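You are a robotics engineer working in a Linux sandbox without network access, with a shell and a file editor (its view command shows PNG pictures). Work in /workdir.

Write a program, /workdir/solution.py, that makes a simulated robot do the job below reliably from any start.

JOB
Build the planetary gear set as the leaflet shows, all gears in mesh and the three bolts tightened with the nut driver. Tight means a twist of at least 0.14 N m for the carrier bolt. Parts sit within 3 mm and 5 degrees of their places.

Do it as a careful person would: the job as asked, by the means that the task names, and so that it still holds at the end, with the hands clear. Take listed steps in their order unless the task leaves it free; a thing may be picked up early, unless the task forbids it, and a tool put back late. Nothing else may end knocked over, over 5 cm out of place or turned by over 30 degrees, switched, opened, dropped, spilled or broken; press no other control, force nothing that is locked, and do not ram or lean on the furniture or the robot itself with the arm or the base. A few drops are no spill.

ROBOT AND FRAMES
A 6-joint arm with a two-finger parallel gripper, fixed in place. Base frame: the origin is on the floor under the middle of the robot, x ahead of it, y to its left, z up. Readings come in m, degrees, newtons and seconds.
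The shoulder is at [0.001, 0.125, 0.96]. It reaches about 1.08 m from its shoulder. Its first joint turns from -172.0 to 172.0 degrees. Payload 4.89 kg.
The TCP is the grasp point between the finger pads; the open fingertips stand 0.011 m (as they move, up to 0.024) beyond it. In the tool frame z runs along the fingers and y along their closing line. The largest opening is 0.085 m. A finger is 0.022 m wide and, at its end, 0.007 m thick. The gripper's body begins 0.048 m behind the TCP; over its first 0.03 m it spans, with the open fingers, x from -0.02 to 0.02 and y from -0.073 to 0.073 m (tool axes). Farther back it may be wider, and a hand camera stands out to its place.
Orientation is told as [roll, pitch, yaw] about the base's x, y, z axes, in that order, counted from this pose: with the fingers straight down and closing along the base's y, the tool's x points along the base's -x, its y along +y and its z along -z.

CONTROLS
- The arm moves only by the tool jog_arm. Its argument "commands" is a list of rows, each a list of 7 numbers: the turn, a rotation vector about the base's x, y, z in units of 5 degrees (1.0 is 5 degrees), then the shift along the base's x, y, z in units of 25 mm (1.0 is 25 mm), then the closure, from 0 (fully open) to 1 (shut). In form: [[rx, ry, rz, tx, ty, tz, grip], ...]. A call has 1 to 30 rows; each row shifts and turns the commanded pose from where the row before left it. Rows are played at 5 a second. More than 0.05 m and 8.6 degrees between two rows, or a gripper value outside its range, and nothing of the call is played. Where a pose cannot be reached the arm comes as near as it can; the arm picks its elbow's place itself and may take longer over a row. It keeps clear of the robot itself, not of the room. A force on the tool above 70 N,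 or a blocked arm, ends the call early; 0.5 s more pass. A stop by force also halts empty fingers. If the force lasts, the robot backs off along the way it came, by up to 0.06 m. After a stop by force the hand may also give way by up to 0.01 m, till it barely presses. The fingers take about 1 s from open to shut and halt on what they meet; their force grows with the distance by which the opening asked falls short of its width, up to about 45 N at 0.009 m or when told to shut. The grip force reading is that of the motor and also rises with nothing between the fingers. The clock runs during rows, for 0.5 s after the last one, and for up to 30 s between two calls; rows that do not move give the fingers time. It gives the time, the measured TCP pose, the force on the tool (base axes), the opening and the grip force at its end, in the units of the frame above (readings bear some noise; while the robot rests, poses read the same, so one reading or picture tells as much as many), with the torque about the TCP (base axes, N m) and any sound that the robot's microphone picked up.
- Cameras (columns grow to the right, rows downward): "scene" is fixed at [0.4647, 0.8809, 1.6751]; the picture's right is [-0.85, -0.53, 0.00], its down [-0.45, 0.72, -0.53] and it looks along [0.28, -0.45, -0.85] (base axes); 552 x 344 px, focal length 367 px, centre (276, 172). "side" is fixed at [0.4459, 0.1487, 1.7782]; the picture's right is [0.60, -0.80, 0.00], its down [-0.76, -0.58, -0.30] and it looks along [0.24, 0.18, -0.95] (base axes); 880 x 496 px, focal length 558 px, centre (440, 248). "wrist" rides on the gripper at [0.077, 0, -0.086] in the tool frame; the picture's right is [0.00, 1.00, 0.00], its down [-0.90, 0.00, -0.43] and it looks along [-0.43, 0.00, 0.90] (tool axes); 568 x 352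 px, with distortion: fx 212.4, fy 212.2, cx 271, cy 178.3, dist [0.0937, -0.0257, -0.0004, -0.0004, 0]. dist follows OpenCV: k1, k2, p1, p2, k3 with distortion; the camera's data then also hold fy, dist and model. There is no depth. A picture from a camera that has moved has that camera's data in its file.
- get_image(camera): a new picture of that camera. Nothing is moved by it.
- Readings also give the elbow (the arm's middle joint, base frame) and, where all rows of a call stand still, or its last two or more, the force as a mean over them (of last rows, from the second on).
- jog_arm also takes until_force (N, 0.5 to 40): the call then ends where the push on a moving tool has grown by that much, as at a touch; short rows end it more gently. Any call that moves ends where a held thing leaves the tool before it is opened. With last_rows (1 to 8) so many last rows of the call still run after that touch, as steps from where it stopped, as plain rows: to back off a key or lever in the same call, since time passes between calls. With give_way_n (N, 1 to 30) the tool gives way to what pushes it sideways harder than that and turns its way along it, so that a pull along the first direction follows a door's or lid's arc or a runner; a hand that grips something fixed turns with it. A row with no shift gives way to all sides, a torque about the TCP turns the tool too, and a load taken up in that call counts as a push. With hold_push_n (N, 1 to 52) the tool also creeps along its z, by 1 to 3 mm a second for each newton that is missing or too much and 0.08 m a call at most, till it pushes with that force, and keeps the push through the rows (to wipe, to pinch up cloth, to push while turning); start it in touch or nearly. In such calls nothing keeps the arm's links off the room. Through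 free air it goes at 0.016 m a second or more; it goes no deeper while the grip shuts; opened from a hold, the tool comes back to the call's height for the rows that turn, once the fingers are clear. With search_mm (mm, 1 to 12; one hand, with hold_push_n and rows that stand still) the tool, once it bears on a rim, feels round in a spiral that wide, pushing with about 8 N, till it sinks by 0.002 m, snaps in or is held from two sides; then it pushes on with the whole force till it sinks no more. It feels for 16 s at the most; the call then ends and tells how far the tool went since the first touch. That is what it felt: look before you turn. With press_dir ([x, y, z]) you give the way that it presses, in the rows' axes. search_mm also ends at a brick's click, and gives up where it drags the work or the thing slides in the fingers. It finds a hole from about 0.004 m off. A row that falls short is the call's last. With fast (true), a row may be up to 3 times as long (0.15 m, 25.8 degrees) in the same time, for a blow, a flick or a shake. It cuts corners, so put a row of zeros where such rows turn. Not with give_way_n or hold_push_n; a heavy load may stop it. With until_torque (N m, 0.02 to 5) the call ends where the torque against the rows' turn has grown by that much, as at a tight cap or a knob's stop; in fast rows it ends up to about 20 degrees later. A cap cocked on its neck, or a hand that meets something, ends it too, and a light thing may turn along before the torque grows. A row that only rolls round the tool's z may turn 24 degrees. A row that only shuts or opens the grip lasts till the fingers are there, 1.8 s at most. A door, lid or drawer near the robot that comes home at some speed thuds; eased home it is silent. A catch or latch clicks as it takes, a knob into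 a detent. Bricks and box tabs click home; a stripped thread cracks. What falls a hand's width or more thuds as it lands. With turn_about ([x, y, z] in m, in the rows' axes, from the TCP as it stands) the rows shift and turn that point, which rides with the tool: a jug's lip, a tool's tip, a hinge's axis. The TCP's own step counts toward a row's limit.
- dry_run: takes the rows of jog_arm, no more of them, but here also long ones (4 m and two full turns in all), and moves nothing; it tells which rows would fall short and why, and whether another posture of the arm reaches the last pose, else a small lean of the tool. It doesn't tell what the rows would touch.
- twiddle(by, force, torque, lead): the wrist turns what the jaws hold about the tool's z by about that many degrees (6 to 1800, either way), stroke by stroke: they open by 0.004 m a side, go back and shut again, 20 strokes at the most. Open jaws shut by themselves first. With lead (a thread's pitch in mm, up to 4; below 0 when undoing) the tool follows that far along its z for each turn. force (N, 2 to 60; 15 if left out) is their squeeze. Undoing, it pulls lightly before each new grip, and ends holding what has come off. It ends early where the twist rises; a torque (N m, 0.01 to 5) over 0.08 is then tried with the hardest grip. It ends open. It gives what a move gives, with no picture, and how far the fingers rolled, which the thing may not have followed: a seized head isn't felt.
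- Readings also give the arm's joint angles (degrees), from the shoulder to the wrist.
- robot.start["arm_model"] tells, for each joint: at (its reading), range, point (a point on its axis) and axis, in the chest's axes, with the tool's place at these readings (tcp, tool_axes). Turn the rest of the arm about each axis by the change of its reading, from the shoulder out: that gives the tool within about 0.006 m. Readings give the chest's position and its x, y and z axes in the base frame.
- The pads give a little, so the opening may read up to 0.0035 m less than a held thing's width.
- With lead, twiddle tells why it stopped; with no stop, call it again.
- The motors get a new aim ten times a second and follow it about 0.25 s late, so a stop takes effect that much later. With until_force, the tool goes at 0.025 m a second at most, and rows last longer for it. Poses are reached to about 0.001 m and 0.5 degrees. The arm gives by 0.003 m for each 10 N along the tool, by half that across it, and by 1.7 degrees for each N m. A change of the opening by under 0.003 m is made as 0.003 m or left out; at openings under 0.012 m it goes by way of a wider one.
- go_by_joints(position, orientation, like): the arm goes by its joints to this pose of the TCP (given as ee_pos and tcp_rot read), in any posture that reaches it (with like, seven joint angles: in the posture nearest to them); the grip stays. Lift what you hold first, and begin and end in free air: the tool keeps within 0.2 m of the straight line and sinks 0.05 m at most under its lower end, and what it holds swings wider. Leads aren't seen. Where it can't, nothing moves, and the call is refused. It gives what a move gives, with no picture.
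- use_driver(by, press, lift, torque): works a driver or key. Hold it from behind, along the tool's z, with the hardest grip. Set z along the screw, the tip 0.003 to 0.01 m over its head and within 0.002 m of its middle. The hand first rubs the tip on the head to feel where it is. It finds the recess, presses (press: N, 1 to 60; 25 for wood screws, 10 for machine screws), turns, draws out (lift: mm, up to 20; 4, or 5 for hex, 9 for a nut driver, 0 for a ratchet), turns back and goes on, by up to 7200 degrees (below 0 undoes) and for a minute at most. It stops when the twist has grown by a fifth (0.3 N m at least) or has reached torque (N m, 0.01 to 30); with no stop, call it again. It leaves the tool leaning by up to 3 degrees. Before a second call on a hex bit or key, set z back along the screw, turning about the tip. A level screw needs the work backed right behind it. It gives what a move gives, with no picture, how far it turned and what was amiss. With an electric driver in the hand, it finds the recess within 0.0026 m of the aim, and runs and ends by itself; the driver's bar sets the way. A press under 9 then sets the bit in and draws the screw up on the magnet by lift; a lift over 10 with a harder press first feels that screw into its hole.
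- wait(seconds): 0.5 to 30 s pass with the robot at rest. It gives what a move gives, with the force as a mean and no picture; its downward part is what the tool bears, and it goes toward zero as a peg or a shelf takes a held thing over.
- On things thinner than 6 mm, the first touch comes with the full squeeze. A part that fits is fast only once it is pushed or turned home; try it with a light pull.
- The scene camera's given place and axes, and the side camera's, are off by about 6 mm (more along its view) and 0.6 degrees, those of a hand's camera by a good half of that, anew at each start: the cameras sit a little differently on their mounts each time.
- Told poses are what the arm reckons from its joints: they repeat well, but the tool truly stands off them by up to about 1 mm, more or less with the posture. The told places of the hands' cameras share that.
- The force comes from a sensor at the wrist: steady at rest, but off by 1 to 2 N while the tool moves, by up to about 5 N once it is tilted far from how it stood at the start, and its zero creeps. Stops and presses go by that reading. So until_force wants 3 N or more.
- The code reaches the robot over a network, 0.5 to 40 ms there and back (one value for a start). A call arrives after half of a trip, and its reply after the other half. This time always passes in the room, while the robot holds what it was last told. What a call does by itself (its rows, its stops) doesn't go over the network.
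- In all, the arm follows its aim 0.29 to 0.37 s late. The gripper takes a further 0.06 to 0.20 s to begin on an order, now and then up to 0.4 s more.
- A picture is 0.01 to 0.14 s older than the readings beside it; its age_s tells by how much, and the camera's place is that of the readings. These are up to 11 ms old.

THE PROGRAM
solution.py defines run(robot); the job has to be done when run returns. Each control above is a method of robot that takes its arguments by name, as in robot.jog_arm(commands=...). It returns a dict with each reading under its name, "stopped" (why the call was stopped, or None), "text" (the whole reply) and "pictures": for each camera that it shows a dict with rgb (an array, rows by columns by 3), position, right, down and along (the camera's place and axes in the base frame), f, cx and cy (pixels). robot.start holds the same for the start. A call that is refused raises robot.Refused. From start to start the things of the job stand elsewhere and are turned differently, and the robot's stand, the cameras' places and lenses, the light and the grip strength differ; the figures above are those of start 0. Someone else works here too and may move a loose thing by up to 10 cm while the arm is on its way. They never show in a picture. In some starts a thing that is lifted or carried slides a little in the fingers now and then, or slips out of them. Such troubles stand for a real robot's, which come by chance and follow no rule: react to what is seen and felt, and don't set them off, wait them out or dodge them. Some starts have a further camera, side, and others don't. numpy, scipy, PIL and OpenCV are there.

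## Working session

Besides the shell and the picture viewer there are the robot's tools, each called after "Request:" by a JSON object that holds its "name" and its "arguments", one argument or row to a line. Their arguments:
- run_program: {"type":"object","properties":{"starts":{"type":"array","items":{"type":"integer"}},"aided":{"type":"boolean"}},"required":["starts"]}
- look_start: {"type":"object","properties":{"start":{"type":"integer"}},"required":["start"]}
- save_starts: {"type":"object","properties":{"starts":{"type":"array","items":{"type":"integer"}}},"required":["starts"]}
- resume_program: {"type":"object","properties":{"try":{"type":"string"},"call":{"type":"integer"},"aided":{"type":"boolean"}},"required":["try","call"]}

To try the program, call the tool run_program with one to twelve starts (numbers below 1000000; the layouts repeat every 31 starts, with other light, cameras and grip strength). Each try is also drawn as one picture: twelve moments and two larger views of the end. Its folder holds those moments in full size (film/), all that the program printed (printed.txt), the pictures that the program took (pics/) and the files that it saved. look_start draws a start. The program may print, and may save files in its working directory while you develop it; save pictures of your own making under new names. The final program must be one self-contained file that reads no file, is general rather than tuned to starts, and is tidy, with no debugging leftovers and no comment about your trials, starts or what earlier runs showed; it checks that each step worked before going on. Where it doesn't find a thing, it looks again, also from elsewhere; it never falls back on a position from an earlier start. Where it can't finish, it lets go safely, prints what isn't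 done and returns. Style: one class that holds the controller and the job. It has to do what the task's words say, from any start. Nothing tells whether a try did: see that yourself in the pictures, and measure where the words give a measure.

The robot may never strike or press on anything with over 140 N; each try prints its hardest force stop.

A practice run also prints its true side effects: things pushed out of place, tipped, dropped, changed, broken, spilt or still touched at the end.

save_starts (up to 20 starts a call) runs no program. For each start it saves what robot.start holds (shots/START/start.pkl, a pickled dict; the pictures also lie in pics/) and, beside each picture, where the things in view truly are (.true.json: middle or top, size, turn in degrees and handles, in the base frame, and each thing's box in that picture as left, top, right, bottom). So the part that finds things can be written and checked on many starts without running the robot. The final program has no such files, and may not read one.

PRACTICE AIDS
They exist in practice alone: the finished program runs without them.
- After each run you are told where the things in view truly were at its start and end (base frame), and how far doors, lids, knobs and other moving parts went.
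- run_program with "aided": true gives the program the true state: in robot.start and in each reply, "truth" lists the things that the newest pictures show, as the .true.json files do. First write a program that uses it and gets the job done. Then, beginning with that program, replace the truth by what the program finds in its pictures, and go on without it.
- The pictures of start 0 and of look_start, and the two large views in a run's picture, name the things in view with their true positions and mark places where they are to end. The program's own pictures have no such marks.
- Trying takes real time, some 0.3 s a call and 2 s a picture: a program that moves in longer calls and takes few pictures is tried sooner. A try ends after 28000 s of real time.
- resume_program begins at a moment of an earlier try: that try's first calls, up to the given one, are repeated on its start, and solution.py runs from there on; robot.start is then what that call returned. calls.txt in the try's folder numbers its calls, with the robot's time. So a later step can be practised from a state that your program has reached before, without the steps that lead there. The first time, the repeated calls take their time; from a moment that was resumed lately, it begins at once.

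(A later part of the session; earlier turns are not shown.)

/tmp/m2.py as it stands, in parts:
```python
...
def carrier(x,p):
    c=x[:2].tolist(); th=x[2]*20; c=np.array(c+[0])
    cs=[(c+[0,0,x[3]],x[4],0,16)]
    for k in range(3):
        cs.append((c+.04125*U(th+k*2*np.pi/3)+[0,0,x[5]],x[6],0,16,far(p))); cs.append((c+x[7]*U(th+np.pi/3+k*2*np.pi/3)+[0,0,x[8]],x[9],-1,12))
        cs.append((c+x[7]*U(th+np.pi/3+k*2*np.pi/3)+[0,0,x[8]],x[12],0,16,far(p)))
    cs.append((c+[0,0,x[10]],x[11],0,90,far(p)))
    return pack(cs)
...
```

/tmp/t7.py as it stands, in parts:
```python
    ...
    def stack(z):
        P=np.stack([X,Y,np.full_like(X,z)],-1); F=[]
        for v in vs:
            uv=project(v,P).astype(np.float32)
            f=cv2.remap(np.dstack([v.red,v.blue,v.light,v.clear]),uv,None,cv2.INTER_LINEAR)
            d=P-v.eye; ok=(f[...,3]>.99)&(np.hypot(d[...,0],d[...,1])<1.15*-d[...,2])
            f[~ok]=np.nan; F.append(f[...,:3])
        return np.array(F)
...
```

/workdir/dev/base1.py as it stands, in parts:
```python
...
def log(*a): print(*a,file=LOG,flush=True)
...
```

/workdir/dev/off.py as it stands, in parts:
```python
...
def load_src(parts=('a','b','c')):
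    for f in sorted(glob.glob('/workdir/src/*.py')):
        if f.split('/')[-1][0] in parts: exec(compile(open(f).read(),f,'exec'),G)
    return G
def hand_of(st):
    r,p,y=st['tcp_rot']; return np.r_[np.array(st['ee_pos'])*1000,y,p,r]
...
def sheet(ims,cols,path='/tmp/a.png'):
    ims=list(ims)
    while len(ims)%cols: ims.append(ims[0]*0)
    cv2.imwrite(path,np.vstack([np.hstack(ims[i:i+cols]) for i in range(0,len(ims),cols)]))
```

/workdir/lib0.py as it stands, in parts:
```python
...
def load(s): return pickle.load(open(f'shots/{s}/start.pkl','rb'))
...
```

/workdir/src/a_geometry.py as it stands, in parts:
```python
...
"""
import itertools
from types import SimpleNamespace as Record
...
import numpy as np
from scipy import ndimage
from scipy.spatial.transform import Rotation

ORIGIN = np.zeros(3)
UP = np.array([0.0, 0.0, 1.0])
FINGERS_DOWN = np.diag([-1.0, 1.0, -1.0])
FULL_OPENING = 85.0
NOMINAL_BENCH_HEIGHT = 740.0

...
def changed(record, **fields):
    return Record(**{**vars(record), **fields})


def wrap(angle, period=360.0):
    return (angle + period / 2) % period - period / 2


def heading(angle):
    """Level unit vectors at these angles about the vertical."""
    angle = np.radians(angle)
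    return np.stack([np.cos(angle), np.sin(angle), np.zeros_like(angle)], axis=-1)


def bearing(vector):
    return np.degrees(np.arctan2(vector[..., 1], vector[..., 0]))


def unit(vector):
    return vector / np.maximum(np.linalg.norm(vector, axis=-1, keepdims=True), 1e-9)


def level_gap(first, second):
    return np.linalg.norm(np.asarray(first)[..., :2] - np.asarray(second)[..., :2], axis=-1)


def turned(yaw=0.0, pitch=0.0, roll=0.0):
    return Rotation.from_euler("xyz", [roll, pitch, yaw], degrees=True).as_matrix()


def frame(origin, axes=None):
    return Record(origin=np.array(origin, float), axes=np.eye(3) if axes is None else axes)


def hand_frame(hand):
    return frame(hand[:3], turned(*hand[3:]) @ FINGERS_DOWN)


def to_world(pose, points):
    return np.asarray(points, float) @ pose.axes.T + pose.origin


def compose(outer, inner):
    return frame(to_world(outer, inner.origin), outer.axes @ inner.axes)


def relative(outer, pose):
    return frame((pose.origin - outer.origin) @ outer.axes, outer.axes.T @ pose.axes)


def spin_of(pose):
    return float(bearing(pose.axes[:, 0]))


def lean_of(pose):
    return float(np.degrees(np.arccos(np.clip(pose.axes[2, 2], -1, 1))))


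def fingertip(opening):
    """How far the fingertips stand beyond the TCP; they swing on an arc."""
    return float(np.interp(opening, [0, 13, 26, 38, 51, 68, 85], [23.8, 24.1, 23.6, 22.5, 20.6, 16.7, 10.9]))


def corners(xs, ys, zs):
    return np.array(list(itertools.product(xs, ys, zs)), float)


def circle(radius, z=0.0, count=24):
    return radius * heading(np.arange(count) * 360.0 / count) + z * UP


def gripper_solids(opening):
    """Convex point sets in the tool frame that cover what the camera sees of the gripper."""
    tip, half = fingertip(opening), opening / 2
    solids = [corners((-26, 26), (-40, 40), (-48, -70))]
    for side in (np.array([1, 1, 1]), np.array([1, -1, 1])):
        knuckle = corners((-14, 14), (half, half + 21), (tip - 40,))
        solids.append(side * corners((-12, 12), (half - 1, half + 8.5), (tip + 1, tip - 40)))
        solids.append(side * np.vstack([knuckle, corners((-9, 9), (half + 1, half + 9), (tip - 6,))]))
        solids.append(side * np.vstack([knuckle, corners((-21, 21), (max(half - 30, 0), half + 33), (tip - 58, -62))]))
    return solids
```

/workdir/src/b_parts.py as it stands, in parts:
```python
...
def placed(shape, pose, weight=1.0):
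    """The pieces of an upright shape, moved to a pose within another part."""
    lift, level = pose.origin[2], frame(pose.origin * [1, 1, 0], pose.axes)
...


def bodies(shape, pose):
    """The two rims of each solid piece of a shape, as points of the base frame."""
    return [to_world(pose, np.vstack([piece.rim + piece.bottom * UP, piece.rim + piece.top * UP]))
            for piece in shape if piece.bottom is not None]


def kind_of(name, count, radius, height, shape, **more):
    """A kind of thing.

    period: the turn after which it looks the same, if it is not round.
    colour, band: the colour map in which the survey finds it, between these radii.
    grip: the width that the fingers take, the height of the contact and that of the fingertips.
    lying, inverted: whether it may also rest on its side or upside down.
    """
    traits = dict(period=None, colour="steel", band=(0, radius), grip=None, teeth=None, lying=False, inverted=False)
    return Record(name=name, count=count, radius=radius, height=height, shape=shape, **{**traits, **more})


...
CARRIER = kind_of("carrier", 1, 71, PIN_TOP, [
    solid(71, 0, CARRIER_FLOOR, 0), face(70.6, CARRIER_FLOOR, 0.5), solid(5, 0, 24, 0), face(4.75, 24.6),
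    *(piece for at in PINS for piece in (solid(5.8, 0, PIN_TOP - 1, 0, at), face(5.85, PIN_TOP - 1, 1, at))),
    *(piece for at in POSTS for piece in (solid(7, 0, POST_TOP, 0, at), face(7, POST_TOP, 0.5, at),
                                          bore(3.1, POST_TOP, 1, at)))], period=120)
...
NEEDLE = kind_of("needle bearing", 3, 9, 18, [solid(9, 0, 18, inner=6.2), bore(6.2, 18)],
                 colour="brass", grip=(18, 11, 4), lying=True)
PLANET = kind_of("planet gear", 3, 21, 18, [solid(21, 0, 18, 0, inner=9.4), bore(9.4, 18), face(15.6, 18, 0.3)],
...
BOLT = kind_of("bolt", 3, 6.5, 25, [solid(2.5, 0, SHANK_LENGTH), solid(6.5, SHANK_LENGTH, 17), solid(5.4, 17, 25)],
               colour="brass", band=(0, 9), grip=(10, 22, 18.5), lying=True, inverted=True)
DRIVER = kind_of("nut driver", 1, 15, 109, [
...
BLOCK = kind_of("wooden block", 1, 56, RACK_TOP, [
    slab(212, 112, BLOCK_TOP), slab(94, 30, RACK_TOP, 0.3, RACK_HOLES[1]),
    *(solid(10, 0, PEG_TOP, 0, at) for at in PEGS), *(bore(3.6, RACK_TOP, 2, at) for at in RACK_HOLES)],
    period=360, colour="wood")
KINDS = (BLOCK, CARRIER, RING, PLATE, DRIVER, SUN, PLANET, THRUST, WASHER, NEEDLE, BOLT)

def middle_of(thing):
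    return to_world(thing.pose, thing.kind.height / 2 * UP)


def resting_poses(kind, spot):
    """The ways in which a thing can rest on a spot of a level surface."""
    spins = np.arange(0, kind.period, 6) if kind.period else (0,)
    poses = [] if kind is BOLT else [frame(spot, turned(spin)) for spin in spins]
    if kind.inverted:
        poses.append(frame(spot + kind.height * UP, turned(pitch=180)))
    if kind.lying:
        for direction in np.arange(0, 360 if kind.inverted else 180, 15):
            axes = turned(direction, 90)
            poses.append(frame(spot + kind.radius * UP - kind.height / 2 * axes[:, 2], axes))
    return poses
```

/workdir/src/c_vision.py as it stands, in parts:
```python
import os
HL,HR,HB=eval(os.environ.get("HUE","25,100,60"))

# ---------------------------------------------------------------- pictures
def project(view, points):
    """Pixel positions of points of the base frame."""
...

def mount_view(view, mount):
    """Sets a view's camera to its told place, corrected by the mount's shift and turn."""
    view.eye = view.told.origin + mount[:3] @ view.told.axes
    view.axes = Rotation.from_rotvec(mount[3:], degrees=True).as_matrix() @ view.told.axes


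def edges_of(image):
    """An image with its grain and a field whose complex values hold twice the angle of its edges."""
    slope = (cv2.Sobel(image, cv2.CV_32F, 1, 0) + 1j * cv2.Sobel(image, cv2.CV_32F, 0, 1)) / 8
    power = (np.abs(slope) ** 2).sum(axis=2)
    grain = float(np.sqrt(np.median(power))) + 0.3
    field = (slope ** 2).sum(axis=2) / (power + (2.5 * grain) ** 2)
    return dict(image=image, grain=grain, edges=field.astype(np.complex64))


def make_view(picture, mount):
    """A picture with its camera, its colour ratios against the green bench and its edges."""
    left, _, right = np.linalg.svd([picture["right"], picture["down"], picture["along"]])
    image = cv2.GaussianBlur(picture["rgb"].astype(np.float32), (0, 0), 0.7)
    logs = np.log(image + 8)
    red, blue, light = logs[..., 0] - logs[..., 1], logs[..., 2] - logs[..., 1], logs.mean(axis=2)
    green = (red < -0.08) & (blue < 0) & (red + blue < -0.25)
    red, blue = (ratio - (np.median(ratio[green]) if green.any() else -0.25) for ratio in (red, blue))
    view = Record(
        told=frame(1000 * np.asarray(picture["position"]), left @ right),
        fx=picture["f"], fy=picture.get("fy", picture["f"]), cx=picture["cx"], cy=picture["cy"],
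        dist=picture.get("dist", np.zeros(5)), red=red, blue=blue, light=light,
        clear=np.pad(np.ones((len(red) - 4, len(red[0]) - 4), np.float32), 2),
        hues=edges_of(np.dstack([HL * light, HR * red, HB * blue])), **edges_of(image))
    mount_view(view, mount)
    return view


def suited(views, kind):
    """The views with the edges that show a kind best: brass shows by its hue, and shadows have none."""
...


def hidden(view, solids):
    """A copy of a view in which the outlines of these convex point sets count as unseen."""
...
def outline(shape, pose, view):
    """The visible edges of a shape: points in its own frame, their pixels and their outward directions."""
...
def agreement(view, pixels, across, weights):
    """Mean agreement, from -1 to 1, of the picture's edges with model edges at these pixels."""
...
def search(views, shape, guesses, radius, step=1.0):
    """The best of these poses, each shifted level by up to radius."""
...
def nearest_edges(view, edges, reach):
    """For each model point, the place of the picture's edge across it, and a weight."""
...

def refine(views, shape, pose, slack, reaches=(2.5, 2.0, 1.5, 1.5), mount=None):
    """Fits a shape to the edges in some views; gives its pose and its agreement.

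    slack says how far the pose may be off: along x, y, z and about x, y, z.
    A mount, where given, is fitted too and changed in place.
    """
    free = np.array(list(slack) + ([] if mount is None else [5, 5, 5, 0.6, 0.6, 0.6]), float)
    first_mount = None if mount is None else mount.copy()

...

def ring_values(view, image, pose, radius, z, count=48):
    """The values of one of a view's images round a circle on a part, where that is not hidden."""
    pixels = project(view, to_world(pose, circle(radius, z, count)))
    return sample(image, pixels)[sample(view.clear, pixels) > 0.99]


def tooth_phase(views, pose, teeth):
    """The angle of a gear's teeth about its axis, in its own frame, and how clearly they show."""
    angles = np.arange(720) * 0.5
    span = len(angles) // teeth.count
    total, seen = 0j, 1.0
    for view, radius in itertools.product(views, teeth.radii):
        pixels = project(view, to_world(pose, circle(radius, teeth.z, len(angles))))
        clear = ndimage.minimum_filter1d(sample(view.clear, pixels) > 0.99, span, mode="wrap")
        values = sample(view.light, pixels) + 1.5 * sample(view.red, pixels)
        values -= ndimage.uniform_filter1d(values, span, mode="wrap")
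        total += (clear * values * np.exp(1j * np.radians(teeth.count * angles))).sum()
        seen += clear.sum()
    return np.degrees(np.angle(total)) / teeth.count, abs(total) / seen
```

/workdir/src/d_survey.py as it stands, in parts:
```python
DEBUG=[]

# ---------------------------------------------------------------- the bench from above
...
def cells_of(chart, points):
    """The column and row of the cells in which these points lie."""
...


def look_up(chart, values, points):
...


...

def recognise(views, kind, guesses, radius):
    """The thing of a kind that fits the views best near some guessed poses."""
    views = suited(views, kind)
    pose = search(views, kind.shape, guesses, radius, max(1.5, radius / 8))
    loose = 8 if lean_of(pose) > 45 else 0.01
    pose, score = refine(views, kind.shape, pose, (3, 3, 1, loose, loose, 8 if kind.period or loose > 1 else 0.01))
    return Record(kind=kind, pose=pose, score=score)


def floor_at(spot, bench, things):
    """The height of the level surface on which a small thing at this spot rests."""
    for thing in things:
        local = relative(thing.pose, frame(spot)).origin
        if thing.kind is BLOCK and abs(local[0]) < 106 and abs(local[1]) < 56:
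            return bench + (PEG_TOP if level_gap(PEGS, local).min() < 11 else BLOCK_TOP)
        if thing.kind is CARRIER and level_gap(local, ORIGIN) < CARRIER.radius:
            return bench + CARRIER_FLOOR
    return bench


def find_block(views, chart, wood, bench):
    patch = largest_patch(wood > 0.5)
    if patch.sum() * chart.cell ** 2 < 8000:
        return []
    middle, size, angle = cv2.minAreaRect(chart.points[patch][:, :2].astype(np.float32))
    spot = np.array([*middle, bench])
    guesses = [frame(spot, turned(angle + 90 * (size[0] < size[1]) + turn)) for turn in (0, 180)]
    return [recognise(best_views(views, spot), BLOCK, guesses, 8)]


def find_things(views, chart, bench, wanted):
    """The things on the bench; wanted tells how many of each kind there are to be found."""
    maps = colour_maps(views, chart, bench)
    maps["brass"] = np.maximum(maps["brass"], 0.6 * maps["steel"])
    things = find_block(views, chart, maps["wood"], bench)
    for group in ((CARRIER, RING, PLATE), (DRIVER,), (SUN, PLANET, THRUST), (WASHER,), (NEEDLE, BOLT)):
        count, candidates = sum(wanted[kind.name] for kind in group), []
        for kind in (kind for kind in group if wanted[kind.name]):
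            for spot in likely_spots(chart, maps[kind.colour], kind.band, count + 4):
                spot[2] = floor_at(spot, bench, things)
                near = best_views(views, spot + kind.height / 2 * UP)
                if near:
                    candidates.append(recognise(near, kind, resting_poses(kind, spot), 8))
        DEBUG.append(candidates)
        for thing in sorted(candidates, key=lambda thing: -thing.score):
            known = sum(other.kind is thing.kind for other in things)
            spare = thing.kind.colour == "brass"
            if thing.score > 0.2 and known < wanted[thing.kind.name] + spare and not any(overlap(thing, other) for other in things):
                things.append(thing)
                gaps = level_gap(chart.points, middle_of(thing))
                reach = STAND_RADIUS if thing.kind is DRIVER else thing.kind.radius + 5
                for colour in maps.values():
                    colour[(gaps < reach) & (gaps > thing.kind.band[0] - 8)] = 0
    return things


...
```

```bash
cd /workdir && python3 - <<'EOF'
s=open('/workdir/src/c_vision.py').read()
s=s.replace('import os\nHL,HR,HB=eval(os.environ.get("HUE","25,100,60"))\n','').replace('HL * light, HR * red, HB * blue','25 * light, 100 * red, 60 * blue')
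a=s.index('def refine('); b=s.index('def ring_values(')
s=s[:a]+'''def score_of(views, shape, pose):
    outlines = [outline(shape, pose, view) for view in views]
    return float(np.mean([agreement(view, edges.pixels, edges.across, edges.weights)
                          for view, edges in zip(views, outlines)]))


def refine(views, shape, pose, slack, reaches=(2.5, 2.0, 1.5, 1.5)):
    """Fits a shape to the edges in some views.

    slack says how far the pose may be off: along x, y, z and about x, y, z.
    """
    def posed(change):
        return nudged(pose, change * slack)

    def misses(change):
        moved = posed(change)
        return np.concatenate([((project(view, to_world(moved, edges.points)) - places) * edges.across).sum(axis=1)
                               for view, edges, (places, _) in zip(views, outlines, matches)])

    change = np.zeros(6)
    for reach in reaches:
        outlines = [outline(shape, posed(change), view) for view in views]
        matches = [nearest_edges(view, edges, reach) for view, edges in zip(views, outlines)]
        trust = np.concatenate([weights for _, weights in matches])
        errors = misses(change)
        slopes = np.stack([(misses(change + 0.01 * row) - errors) / 0.01 for row in np.eye(6)], axis=1)
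        step = np.zeros(6)
        for _ in range(4):
            weighted = slopes.T * trust / (1 + ((errors + slopes @ step) / (0.25 * reach)) ** 2)
            step = -np.linalg.solve(weighted @ slopes + np.eye(6), weighted @ errors + change)
        change += step
    return posed(change)


def fit_mount(views, poses, marks):
    """The camera's true mount and a part's pose, from the poses at which it appears in several views."""
    pixels = [project(view, to_world(pose, marks)) for view, pose in zip(views, poses)]
    level = frame(poses[0].origin, turned(spin_of(poses[0])))
    slack = np.array([8, 8, 8, 0.05, 0.05, 5, 4, 4, 5, 0.4, 0.4, 0.4])

    def misses(change):
        points = to_world(nudged(level, (change * slack)[:6]), marks)
        errors = [project(mounted(view, (change * slack)[6:]), points) - seen for view, seen in zip(views, pixels)]
        return np.concatenate([np.ravel(errors) / 0.5, change])

    change = optimize.least_squares(misses, np.zeros(12), loss="soft_l1").x * slack
    return change[6:], nudged(level, change[:6])


'''+s[s.index('def tooth_phase('):]
a=s.index('def mount_view('); b=s.index('def edges_of(')
s=s[:a]+'''def mounted(view, mount):
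    """A view whose camera stands at its told place, corrected by the mount's shift and turn."""
    return changed(view, eye=view.told.origin + mount[:3] @ view.told.axes,
                   axes=Rotation.from_rotvec(mount[3:], degrees=True).as_matrix() @ view.told.axes)


'''+s[b:]
s=s.replace('''    mount_view(view, mount)
    return view
''','''    return mounted(view, mount)
''')
open('/workdir/src/c_vision.py','w').write(s)

s=open('/workdir/src/a_geometry.py').read()
s=s.replace("from scipy import ndimage\n","from scipy import ndimage, optimize\n")
s=s.replace('''def spin_of(pose):''','''def nudged(pose, change):
    """A pose shifted by the first three numbers and turned about its origin by the last three."""
    return frame(pose.origin + change[:3], Rotation.from_rotvec(change[3:], degrees=True).as_matrix() @ pose.axes)


def spin_of(pose):''')
a=s.index('def fingertip('); b=s.index('def corners(')
s=s[:a]+s[b:s.index('def gripper_solids(')].rstrip()+'\n'
s=s.replace("FULL_OPENING = 85.0\n","")
open('/workdir/src/a_geometry.py','w').write(s)

s=open('/workdir/src/d_survey.py').read()
s=s.replace('DEBUG=[]\n','').replace('        DEBUG.append(candidates)\n','')
a=s.index('def recognise('); b=s.index('def floor_at(')
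s=s[:a]+'''def recognise(views, kind, shape, guesses, radius):
    """The thing of a kind that fits the views best near some guessed poses."""
    views = suited(views, kind)
    pose = search(views, shape, guesses, radius, max(1.25, radius / 12))
    lean = 8 if 45 < lean_of(pose) < 135 else 0
    pose = refine(views, shape, pose, (3, 3, 1.5, lean, lean, 8 if kind.period or lean else 0))
    return Record(kind=kind, shape=shape, pose=pose, score=score_of(views, shape, pose), checked=False)


'''+s[b:]
s=s.replace("BLOCK, guesses, 8)","BLOCK, BLOCK.shape, guesses, 8)")
s=s.replace('''def find_things(views, chart, bench, wanted):
    """The things on the bench; wanted tells how many of each kind there are to be found."""
''','''def find_things(views, chart, bench, fitted):
    """The things on the bench, other than the parts that are fitted to the carrier."""
    wanted = {kind.name: kind.count - sum(part.kind is kind for part in fitted) for kind in KINDS}
''')
s=s.replace('''                    candidates.append(recognise(near, kind, resting_poses(kind, spot), 8))''','''                    shape, guesses = kind.shape, resting_poses(kind, spot)
                    if kind is CARRIER and fitted:
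                        shape, guesses = assembly_shape(fitted), [frame(spot, turned(spin)) for spin in range(0, 360, 6)]
                    candidates.append(recognise(near, kind, shape, guesses, 8))''')
open('/workdir/src/d_survey.py','w').write(s)

s=open('/workdir/src/b_parts.py').read()
a=s.index('def bodies('); b=s.index('def kind_of(')
s=s[:a]+'''def bodies(shape, pose):
    """The two rims of each solid piece of a shape, as points of the base frame."""
    return [to_world(pose, np.vstack([piece.rim + piece.bottom * UP, piece.rim + piece.top * UP]))
            for piece in shape if piece.bottom is not None]


'''+s[b:]
s=s.replace('''    lying, inverted: whether it may also rest on its side or upside down.
''','''    side_grip: for a part that may lie on its side, the height from which the fingers take it then.
''').replace("lying=False, inverted=False)","side_grip=None)").replace("grip=(18, 11, 4), lying=True)","grip=(18, 11, 4), side_grip=10.5)").replace("lying=True, inverted=True)","side_grip=19.5)")
s=s.replace('''    if kind.inverted:
        poses.append''','''    if kind is BOLT:
        poses.append''').replace("    if kind.lying:\n","    if kind.side_grip:\n").replace("360 if kind.inverted else 180","360 if kind is BOLT else 180")
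s=s.replace('''def middle_of(thing):''','''def assembly_shape(fitted, weight=0.5):
    """The carrier with the parts that are fitted to it."""
    return CARRIER.shape + [piece for part in fitted for piece in placed(part.kind.shape, part.seat, weight)]


def middle_of(thing):''')
open('/workdir/src/b_parts.py','w').write(s)
EOF
cat > src/e_robot.py <<'EOF'

# ---------------------------------------------------------------- the arm and the room that it needs

SHOULDER = np.array([60.0, 0.0, 960.0])
UPPER_ARM, FOREARM, WRIST_OFFSET, WRIST_LINK, TOOL_LENGTH, LINK_RADIUS = 425.0, 392.0, 134.0, 100.0, 242.0, 58.0
FULL_OPENING, PAD_WIDTH = 85.0, 22.0
MARGINS = (2, 4, 8, 14, 22)


def arm_at(hand):
    """How far the arm is stretched at a hand pose, the angles of its end joints and the middles of its links."""
    tool = hand_frame(hand)
    wrist = tool.origin - TOOL_LENGTH * tool.axes[:, 2]
    swing = bearing(wrist - SHOULDER) - np.degrees(np.arcsin(WRIST_OFFSET / max(level_gap(wrist, SHOULDER), WRIST_OFFSET)))
    side = heading(swing + 90)
    link = unit(np.cross(tool.axes[:, 2], side))
    end = wrist - WRIST_LINK * link - WRIST_OFFSET * side
    span = np.linalg.norm(end - SHOULDER)
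    inward = unit(SHOULDER - end)
    bend = np.arccos(np.clip((FOREARM ** 2 + span ** 2 - UPPER_ARM ** 2) / (2 * FOREARM * span), -1, 1))
    forearm = np.cos(bend) * inward + np.sin(bend) * np.cross(side, inward)
    links = np.vstack([np.linspace(wrist, wrist - WRIST_LINK * link, 3), end + 0.5 * WRIST_OFFSET * side,
                       np.linspace(end, end + 250 * forearm, 6), wrist + 50 * tool.axes[:, 2]])
    return Record(span=span, swing=swing, twist=bearing(-link @ tool.axes * [1, -1, 1]), links=links)


def reachable(hand, reserve=4.0):
    arm = arm_at(hand)
    return 230 < arm.span < UPPER_ARM + FOREARM - reserve and abs(arm.twist) < 172 - 2 * reserve and abs(arm.swing) < 165


def unwound(hand):
    """The same hand pose, with the yaw at which the last joint takes it."""
    arm = arm_at(hand)
    yaw = arm.swing - arm.twist
    return np.array([*hand[:3], yaw + wrap(hand[3] - yaw), *hand[4:]])


def hand_at(pose):
    """The hand pose of a tool frame."""
    angles = Rotation.from_matrix(pose.axes @ FINGERS_DOWN).as_euler("xyz", degrees=True)
    return unwound(np.concatenate([pose.origin, angles[::-1]]))


def hand_holding(grip, pose):
    """The hand pose that brings a part to a pose, given the part's pose in the tool frame."""
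    return hand_at(compose(pose, relative(grip, frame(ORIGIN))))


def shifted(hand, shift):
    return hand + np.concatenate([shift, np.zeros(3)])


def fingertip(opening):
    """How far the fingertips stand beyond the TCP; they swing on an arc."""
    return float(np.interp(opening, [0, 13, 26, 38, 51, 68, 85], [23.8, 24.1, 23.6, 22.5, 20.6, 16.7, 10.9]))


def loft(first, second, counts):
    """Points that fill the body between two rectangles, each given as (x from, x to, y from, y to, z)."""
    layers = np.linspace(first, second, counts[2])
    return np.vstack([corners(np.linspace(*row[:2], counts[0]), np.linspace(*row[2:4], counts[1]), row[4:]) for row in layers])


@functools.lru_cache(maxsize=None)
def gripper(opening):
    """The fingers and the rest of the hand as convex sets of points in the tool frame."""
    tip, half = fingertip(opening), opening / 2
    knuckle = (-14, 14, half, half + 21, tip - 40)
    finger = [loft((-11, 11, half, half + 7, tip), (-11, 11, half, half + 8, tip - 40), (6, 3, 9)),
              loft((-9, 9, half + 1, half + 8, tip - 8), knuckle, (4, 3, 7))]
    linkage = [loft(knuckle, (-21, 21, max(half - 30, 0), half + 33, tip - 58), (4, 4, 3)),
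               loft((-21, 21, max(half - 30, 0), half + 33, tip - 58), (-21, 21, 0, half + 33, -78), (4, 6, 4))]
    sides = np.array([[1, 1, 1], [1, -1, 1]])
    return Record(
        fingers=[side * points for side in sides for points in finger],
        linkage=[side * points for side in sides for points in linkage],
        body=np.vstack([*(circle(41, z, 20) for z in range(-85, -190, -13)),
                        loft((-54, -35, -20, 20, -83), (-54, -35, -20, 20, -128), (2, 4, 4)),
                        loft((62, 90, -14, 14, -80), (72, 100, -14, 14, -115), (3, 3, 4))]))


def relief_of(chart, surroundings, things):
    """The heights of everything on the bench, widened by each of the margins and by the arm's radius."""
    patches = []
    for thing in things:
        pieces = [piece for piece in thing.shape if piece.bottom is not None]
        for piece, points in zip(pieces, bodies(pieces, thing.pose)):
            rims = [points] + ([to_world(thing.pose, piece.middle + circle(piece.inner))] if piece.inner > 30 else [])
            patches.append((points[:, 2].max(), [cv2.convexHull(cells_of(chart, rim)) for rim in rims]))
    heights = surroundings.copy()
    for top, rims in sorted(patches, key=lambda patch: patch[0]):
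        cv2.fillPoly(heights, rims, float(top))
    heights = np.maximum(heights, surroundings)
    sizes = [2 * int(margin / chart.cell) + 1 for margin in (*MARGINS, LINK_RADIUS)]
    return Record(chart=chart, layers=[cv2.dilate(heights, cv2.getStructuringElement(cv2.MORPH_ELLIPSE, (size, size)))
                                       for size in sizes])


def lift_needed(relief, hand, opening, level, load=()):
    """How far a hand, with the points of its load, has to rise to keep the margin of this level."""
    tool, parts = hand_frame(hand), gripper(round(opening))
    groups = [(to_world(tool, np.vstack([*parts.fingers, *load])), level),
              (to_world(tool, np.vstack([*parts.linkage, parts.body])) - 4 * UP, min(level + 2, len(MARGINS) - 1)),
              (arm_at(hand).links - LINK_RADIUS * UP, -1)]
    return max((look_up(relief.chart, relief.layers[layer], points) - points[:, 2]).max() for points, layer in groups)


def margin_at(relief, hand, opening):
    """The widest margin that a hand keeps on its way down to a pose, or 0 if it can't get there."""
    margin = 0
    if reachable(hand) and reachable(shifted(hand, 60 * UP)):
        for level, width in enumerate(MARGINS[:-1]):
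            if lift_needed(relief, hand, opening, level) > 0:
                break
            margin = width
    return margin


def pad_chord(drop, pitch):
    """Where a level line, at a height above a pad's lowest corner, enters and leaves the pad."""
    tilt = np.radians(max(abs(pitch), 1e-3))
    behind = drop * np.tan(tilt)
    return -behind, min(drop / np.tan(tilt), PAD_WIDTH / np.cos(tilt) - behind)


def pinching(point, drop, width, yaw, pitch):
    """The hand pose at which the pads meet on a point, with their lowest corners a drop below it."""
    side = 1 if pitch >= 0 else -1
    corner = point - drop * UP + side * np.mean(pad_chord(drop, pitch)) * heading(yaw)
    origin = corner - turned(yaw, pitch) @ FINGERS_DOWN @ [-side * PAD_WIDTH / 2, 0, fingertip(width)]
    return unwound(np.array([*origin, yaw, pitch, 0.0]))


def path_between(start, goal, height_needed):
    """Hand poses that lead from one to another over everything in between, or None."""
    middle = (start + goal) / 2
    inward = unit((SHOULDER - middle[:3]) * [1, 1, 0])
    for bulge in (0, 60, 140, 240):
        length = level_gap(start, goal) + 2 * bulge
        shares = np.linspace(0, 1, 2 + int(max(length / 30, np.linalg.norm(goal[3:] - start[3:]) / 7.5)))[:, None]
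        path = start + shares * (goal - start)
        path[:, :3] += bulge * np.sin(np.pi * shares) * inward
        heights = np.array([max(hand[2], height_needed(hand)) for hand in path])
        steps = np.abs(np.arange(len(path))[:, None] - np.arange(len(path)))
        path[:, 2] = (heights - 15 * np.maximum(steps - 1, 0)).max(axis=1)
        twists = [arm_at(hand).twist for hand in path]
        if all(reachable(hand, 0) for hand in path) and np.abs(np.diff(twists)).max() < 90:
            return path
    return None
EOF
sed -i 's/^import itertools/import functools\nimport itertools/' src/a_geometry.py
cat > /tmp/t13.py <<'EOF'
import sys,time; sys.path[:0]=['/workdir/dev','/workdir']
from off import *
load_src('abcde'); globals().update(G)
np.set_printoptions(precision=1,suppress=True,linewidth=170)
for r in ('008_start6','009_start0'):
    L=pickle.load(open(f'/workdir/runs/{r}/log.pkl','rb'))
    for x in L[::3]:
        st=x[2]; h=hand_of(st); a=arm_at(h); k=[k for k in st if 'joint' in k][0]
        print(h,np.round([a.swing,a.twist,a.span],1),st[k][0],st[k][-1],unit(a.links[-2]-a.links[4])*392+a.links[4],np.array(st['elbow'])*1000)
L=pickle.load(open('/workdir/runs/005_start0/log.pkl','rb')); m=np.load('/tmp/m0.npy'); ims=[]
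for x in L[0:13:2]+[L[9]]:
    v=make_view(x[1]['pictures']['wrist'],m); g=gripper(round(x[2]['opening']*1000)); h=hand_frame(hand_of(x[2]))
    v=hidden(v,[to_world(h,p) for p in g.fingers+g.linkage]); im=255*(v.image[:,:,::-1]/255)**.6
    c,_=cv2.findContours((v.clear<.5).astype(np.uint8),cv2.RETR_LIST,cv2.CHAIN_APPROX_NONE); im=np.ascontiguousarray(im.astype(np.uint8)); cv2.drawContours(im,c,-1,(255,0,255),1); ims.append(im[170:])
sheet(ims,2)
EOF
python3 /tmp/t13.py
```

```text
[ 174.  -559.6 1012.3    0.     0.    -0.1] [-92.1 -92.1 541.6] -92.1 -92.0 [  57.   -82.4 1376.9] [  64.   -83.  1376.9]
[ 314.6 -520.6  968.8  -63.8   10.1    0. ] [-76.4 -12.4 573.3] -76.4 -12.4 [  93.3 -137.4 1360.8] [  99.9 -135.9 1361.1]
[ 617.6 -159.3  968.6  -16.2   10.    -0.2] [-28.3 -11.9 573.1] -28.3 -11.9 [ 184.5  -67.1 1360.8] [ 188.2  -61.1 1361. ]
[ 672.4 -514.1  969.1  -40.1   -0.1   -0.1] [-49.6  -9.5 732.2] -49.6 -9.5 [ 253.8 -228.  1261.9] [ 259.  -223.1 1261.8]
[  87.7 -798.8  969.1  -88.1    0.1    0.2] [-97.7  -9.6 732.8] -97.7 -9.6 [  19.7 -296.9 1261.4] [  27.1 -297.9 1260.9]
[ 573.6 -590.1  809.3 -109.4    0.    -0.2] [-58.8  50.6 677.7] -58.8 50.7 [ 228.2 -277.7 1234.3] [ 234.2 -274.  1233.9]
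[ 580.  -570.4  829.7   70.7   20.    -0.2] [ -52.5 -124.9  629.8] -52.5 -124.8 [ 243.8 -239.5 1259.1] [ 249.  -235.  1258.9]
[768.2 -13.1 899.7   0.    0.1   0. ] [-12.  -12.  623.1] -12.0 -12.0 [ 296.4  -50.1 1309.6] [ 298.1  -43.  1310. ]
[769.  -13.5 890.  -90.   25.1   0. ] [-20.1  68.  629.1] -20.0 68.0 [ 300.5  -87.8 1299.3] [ 302.9  -81.  1299. ]
[700.3 280.2 999.5  -0.1 -34.7   0. ] [ 15.7  13.1 510.4] 15.7 13.1 [ 203.2   40.2 1358.1] [ 200.9   47.  1358. ]
[ 619.7  400.  1149.6    0.     0.    70.2] [  3.9  11.3 535.4] 3.9 11.3 [ 172.3    7.6 1369.8] [ 172.1   14.9 1369.9]
[ 619.6  299.8 1149.2   -0.1    0.1    0.1] [ 15.9  16.  676.2] 16.0 16.0 [ 184.6   35.6 1364.8] [ 183.1   41.9 1364.9]
[ 619.8  400.4 1149.2  170.1   59.9    0. ] [  37.2 -151.7  534.7] 37.2 -151.7 [ 161.8   77.2 1365.3] [ 158.    83.  1364.9]
```

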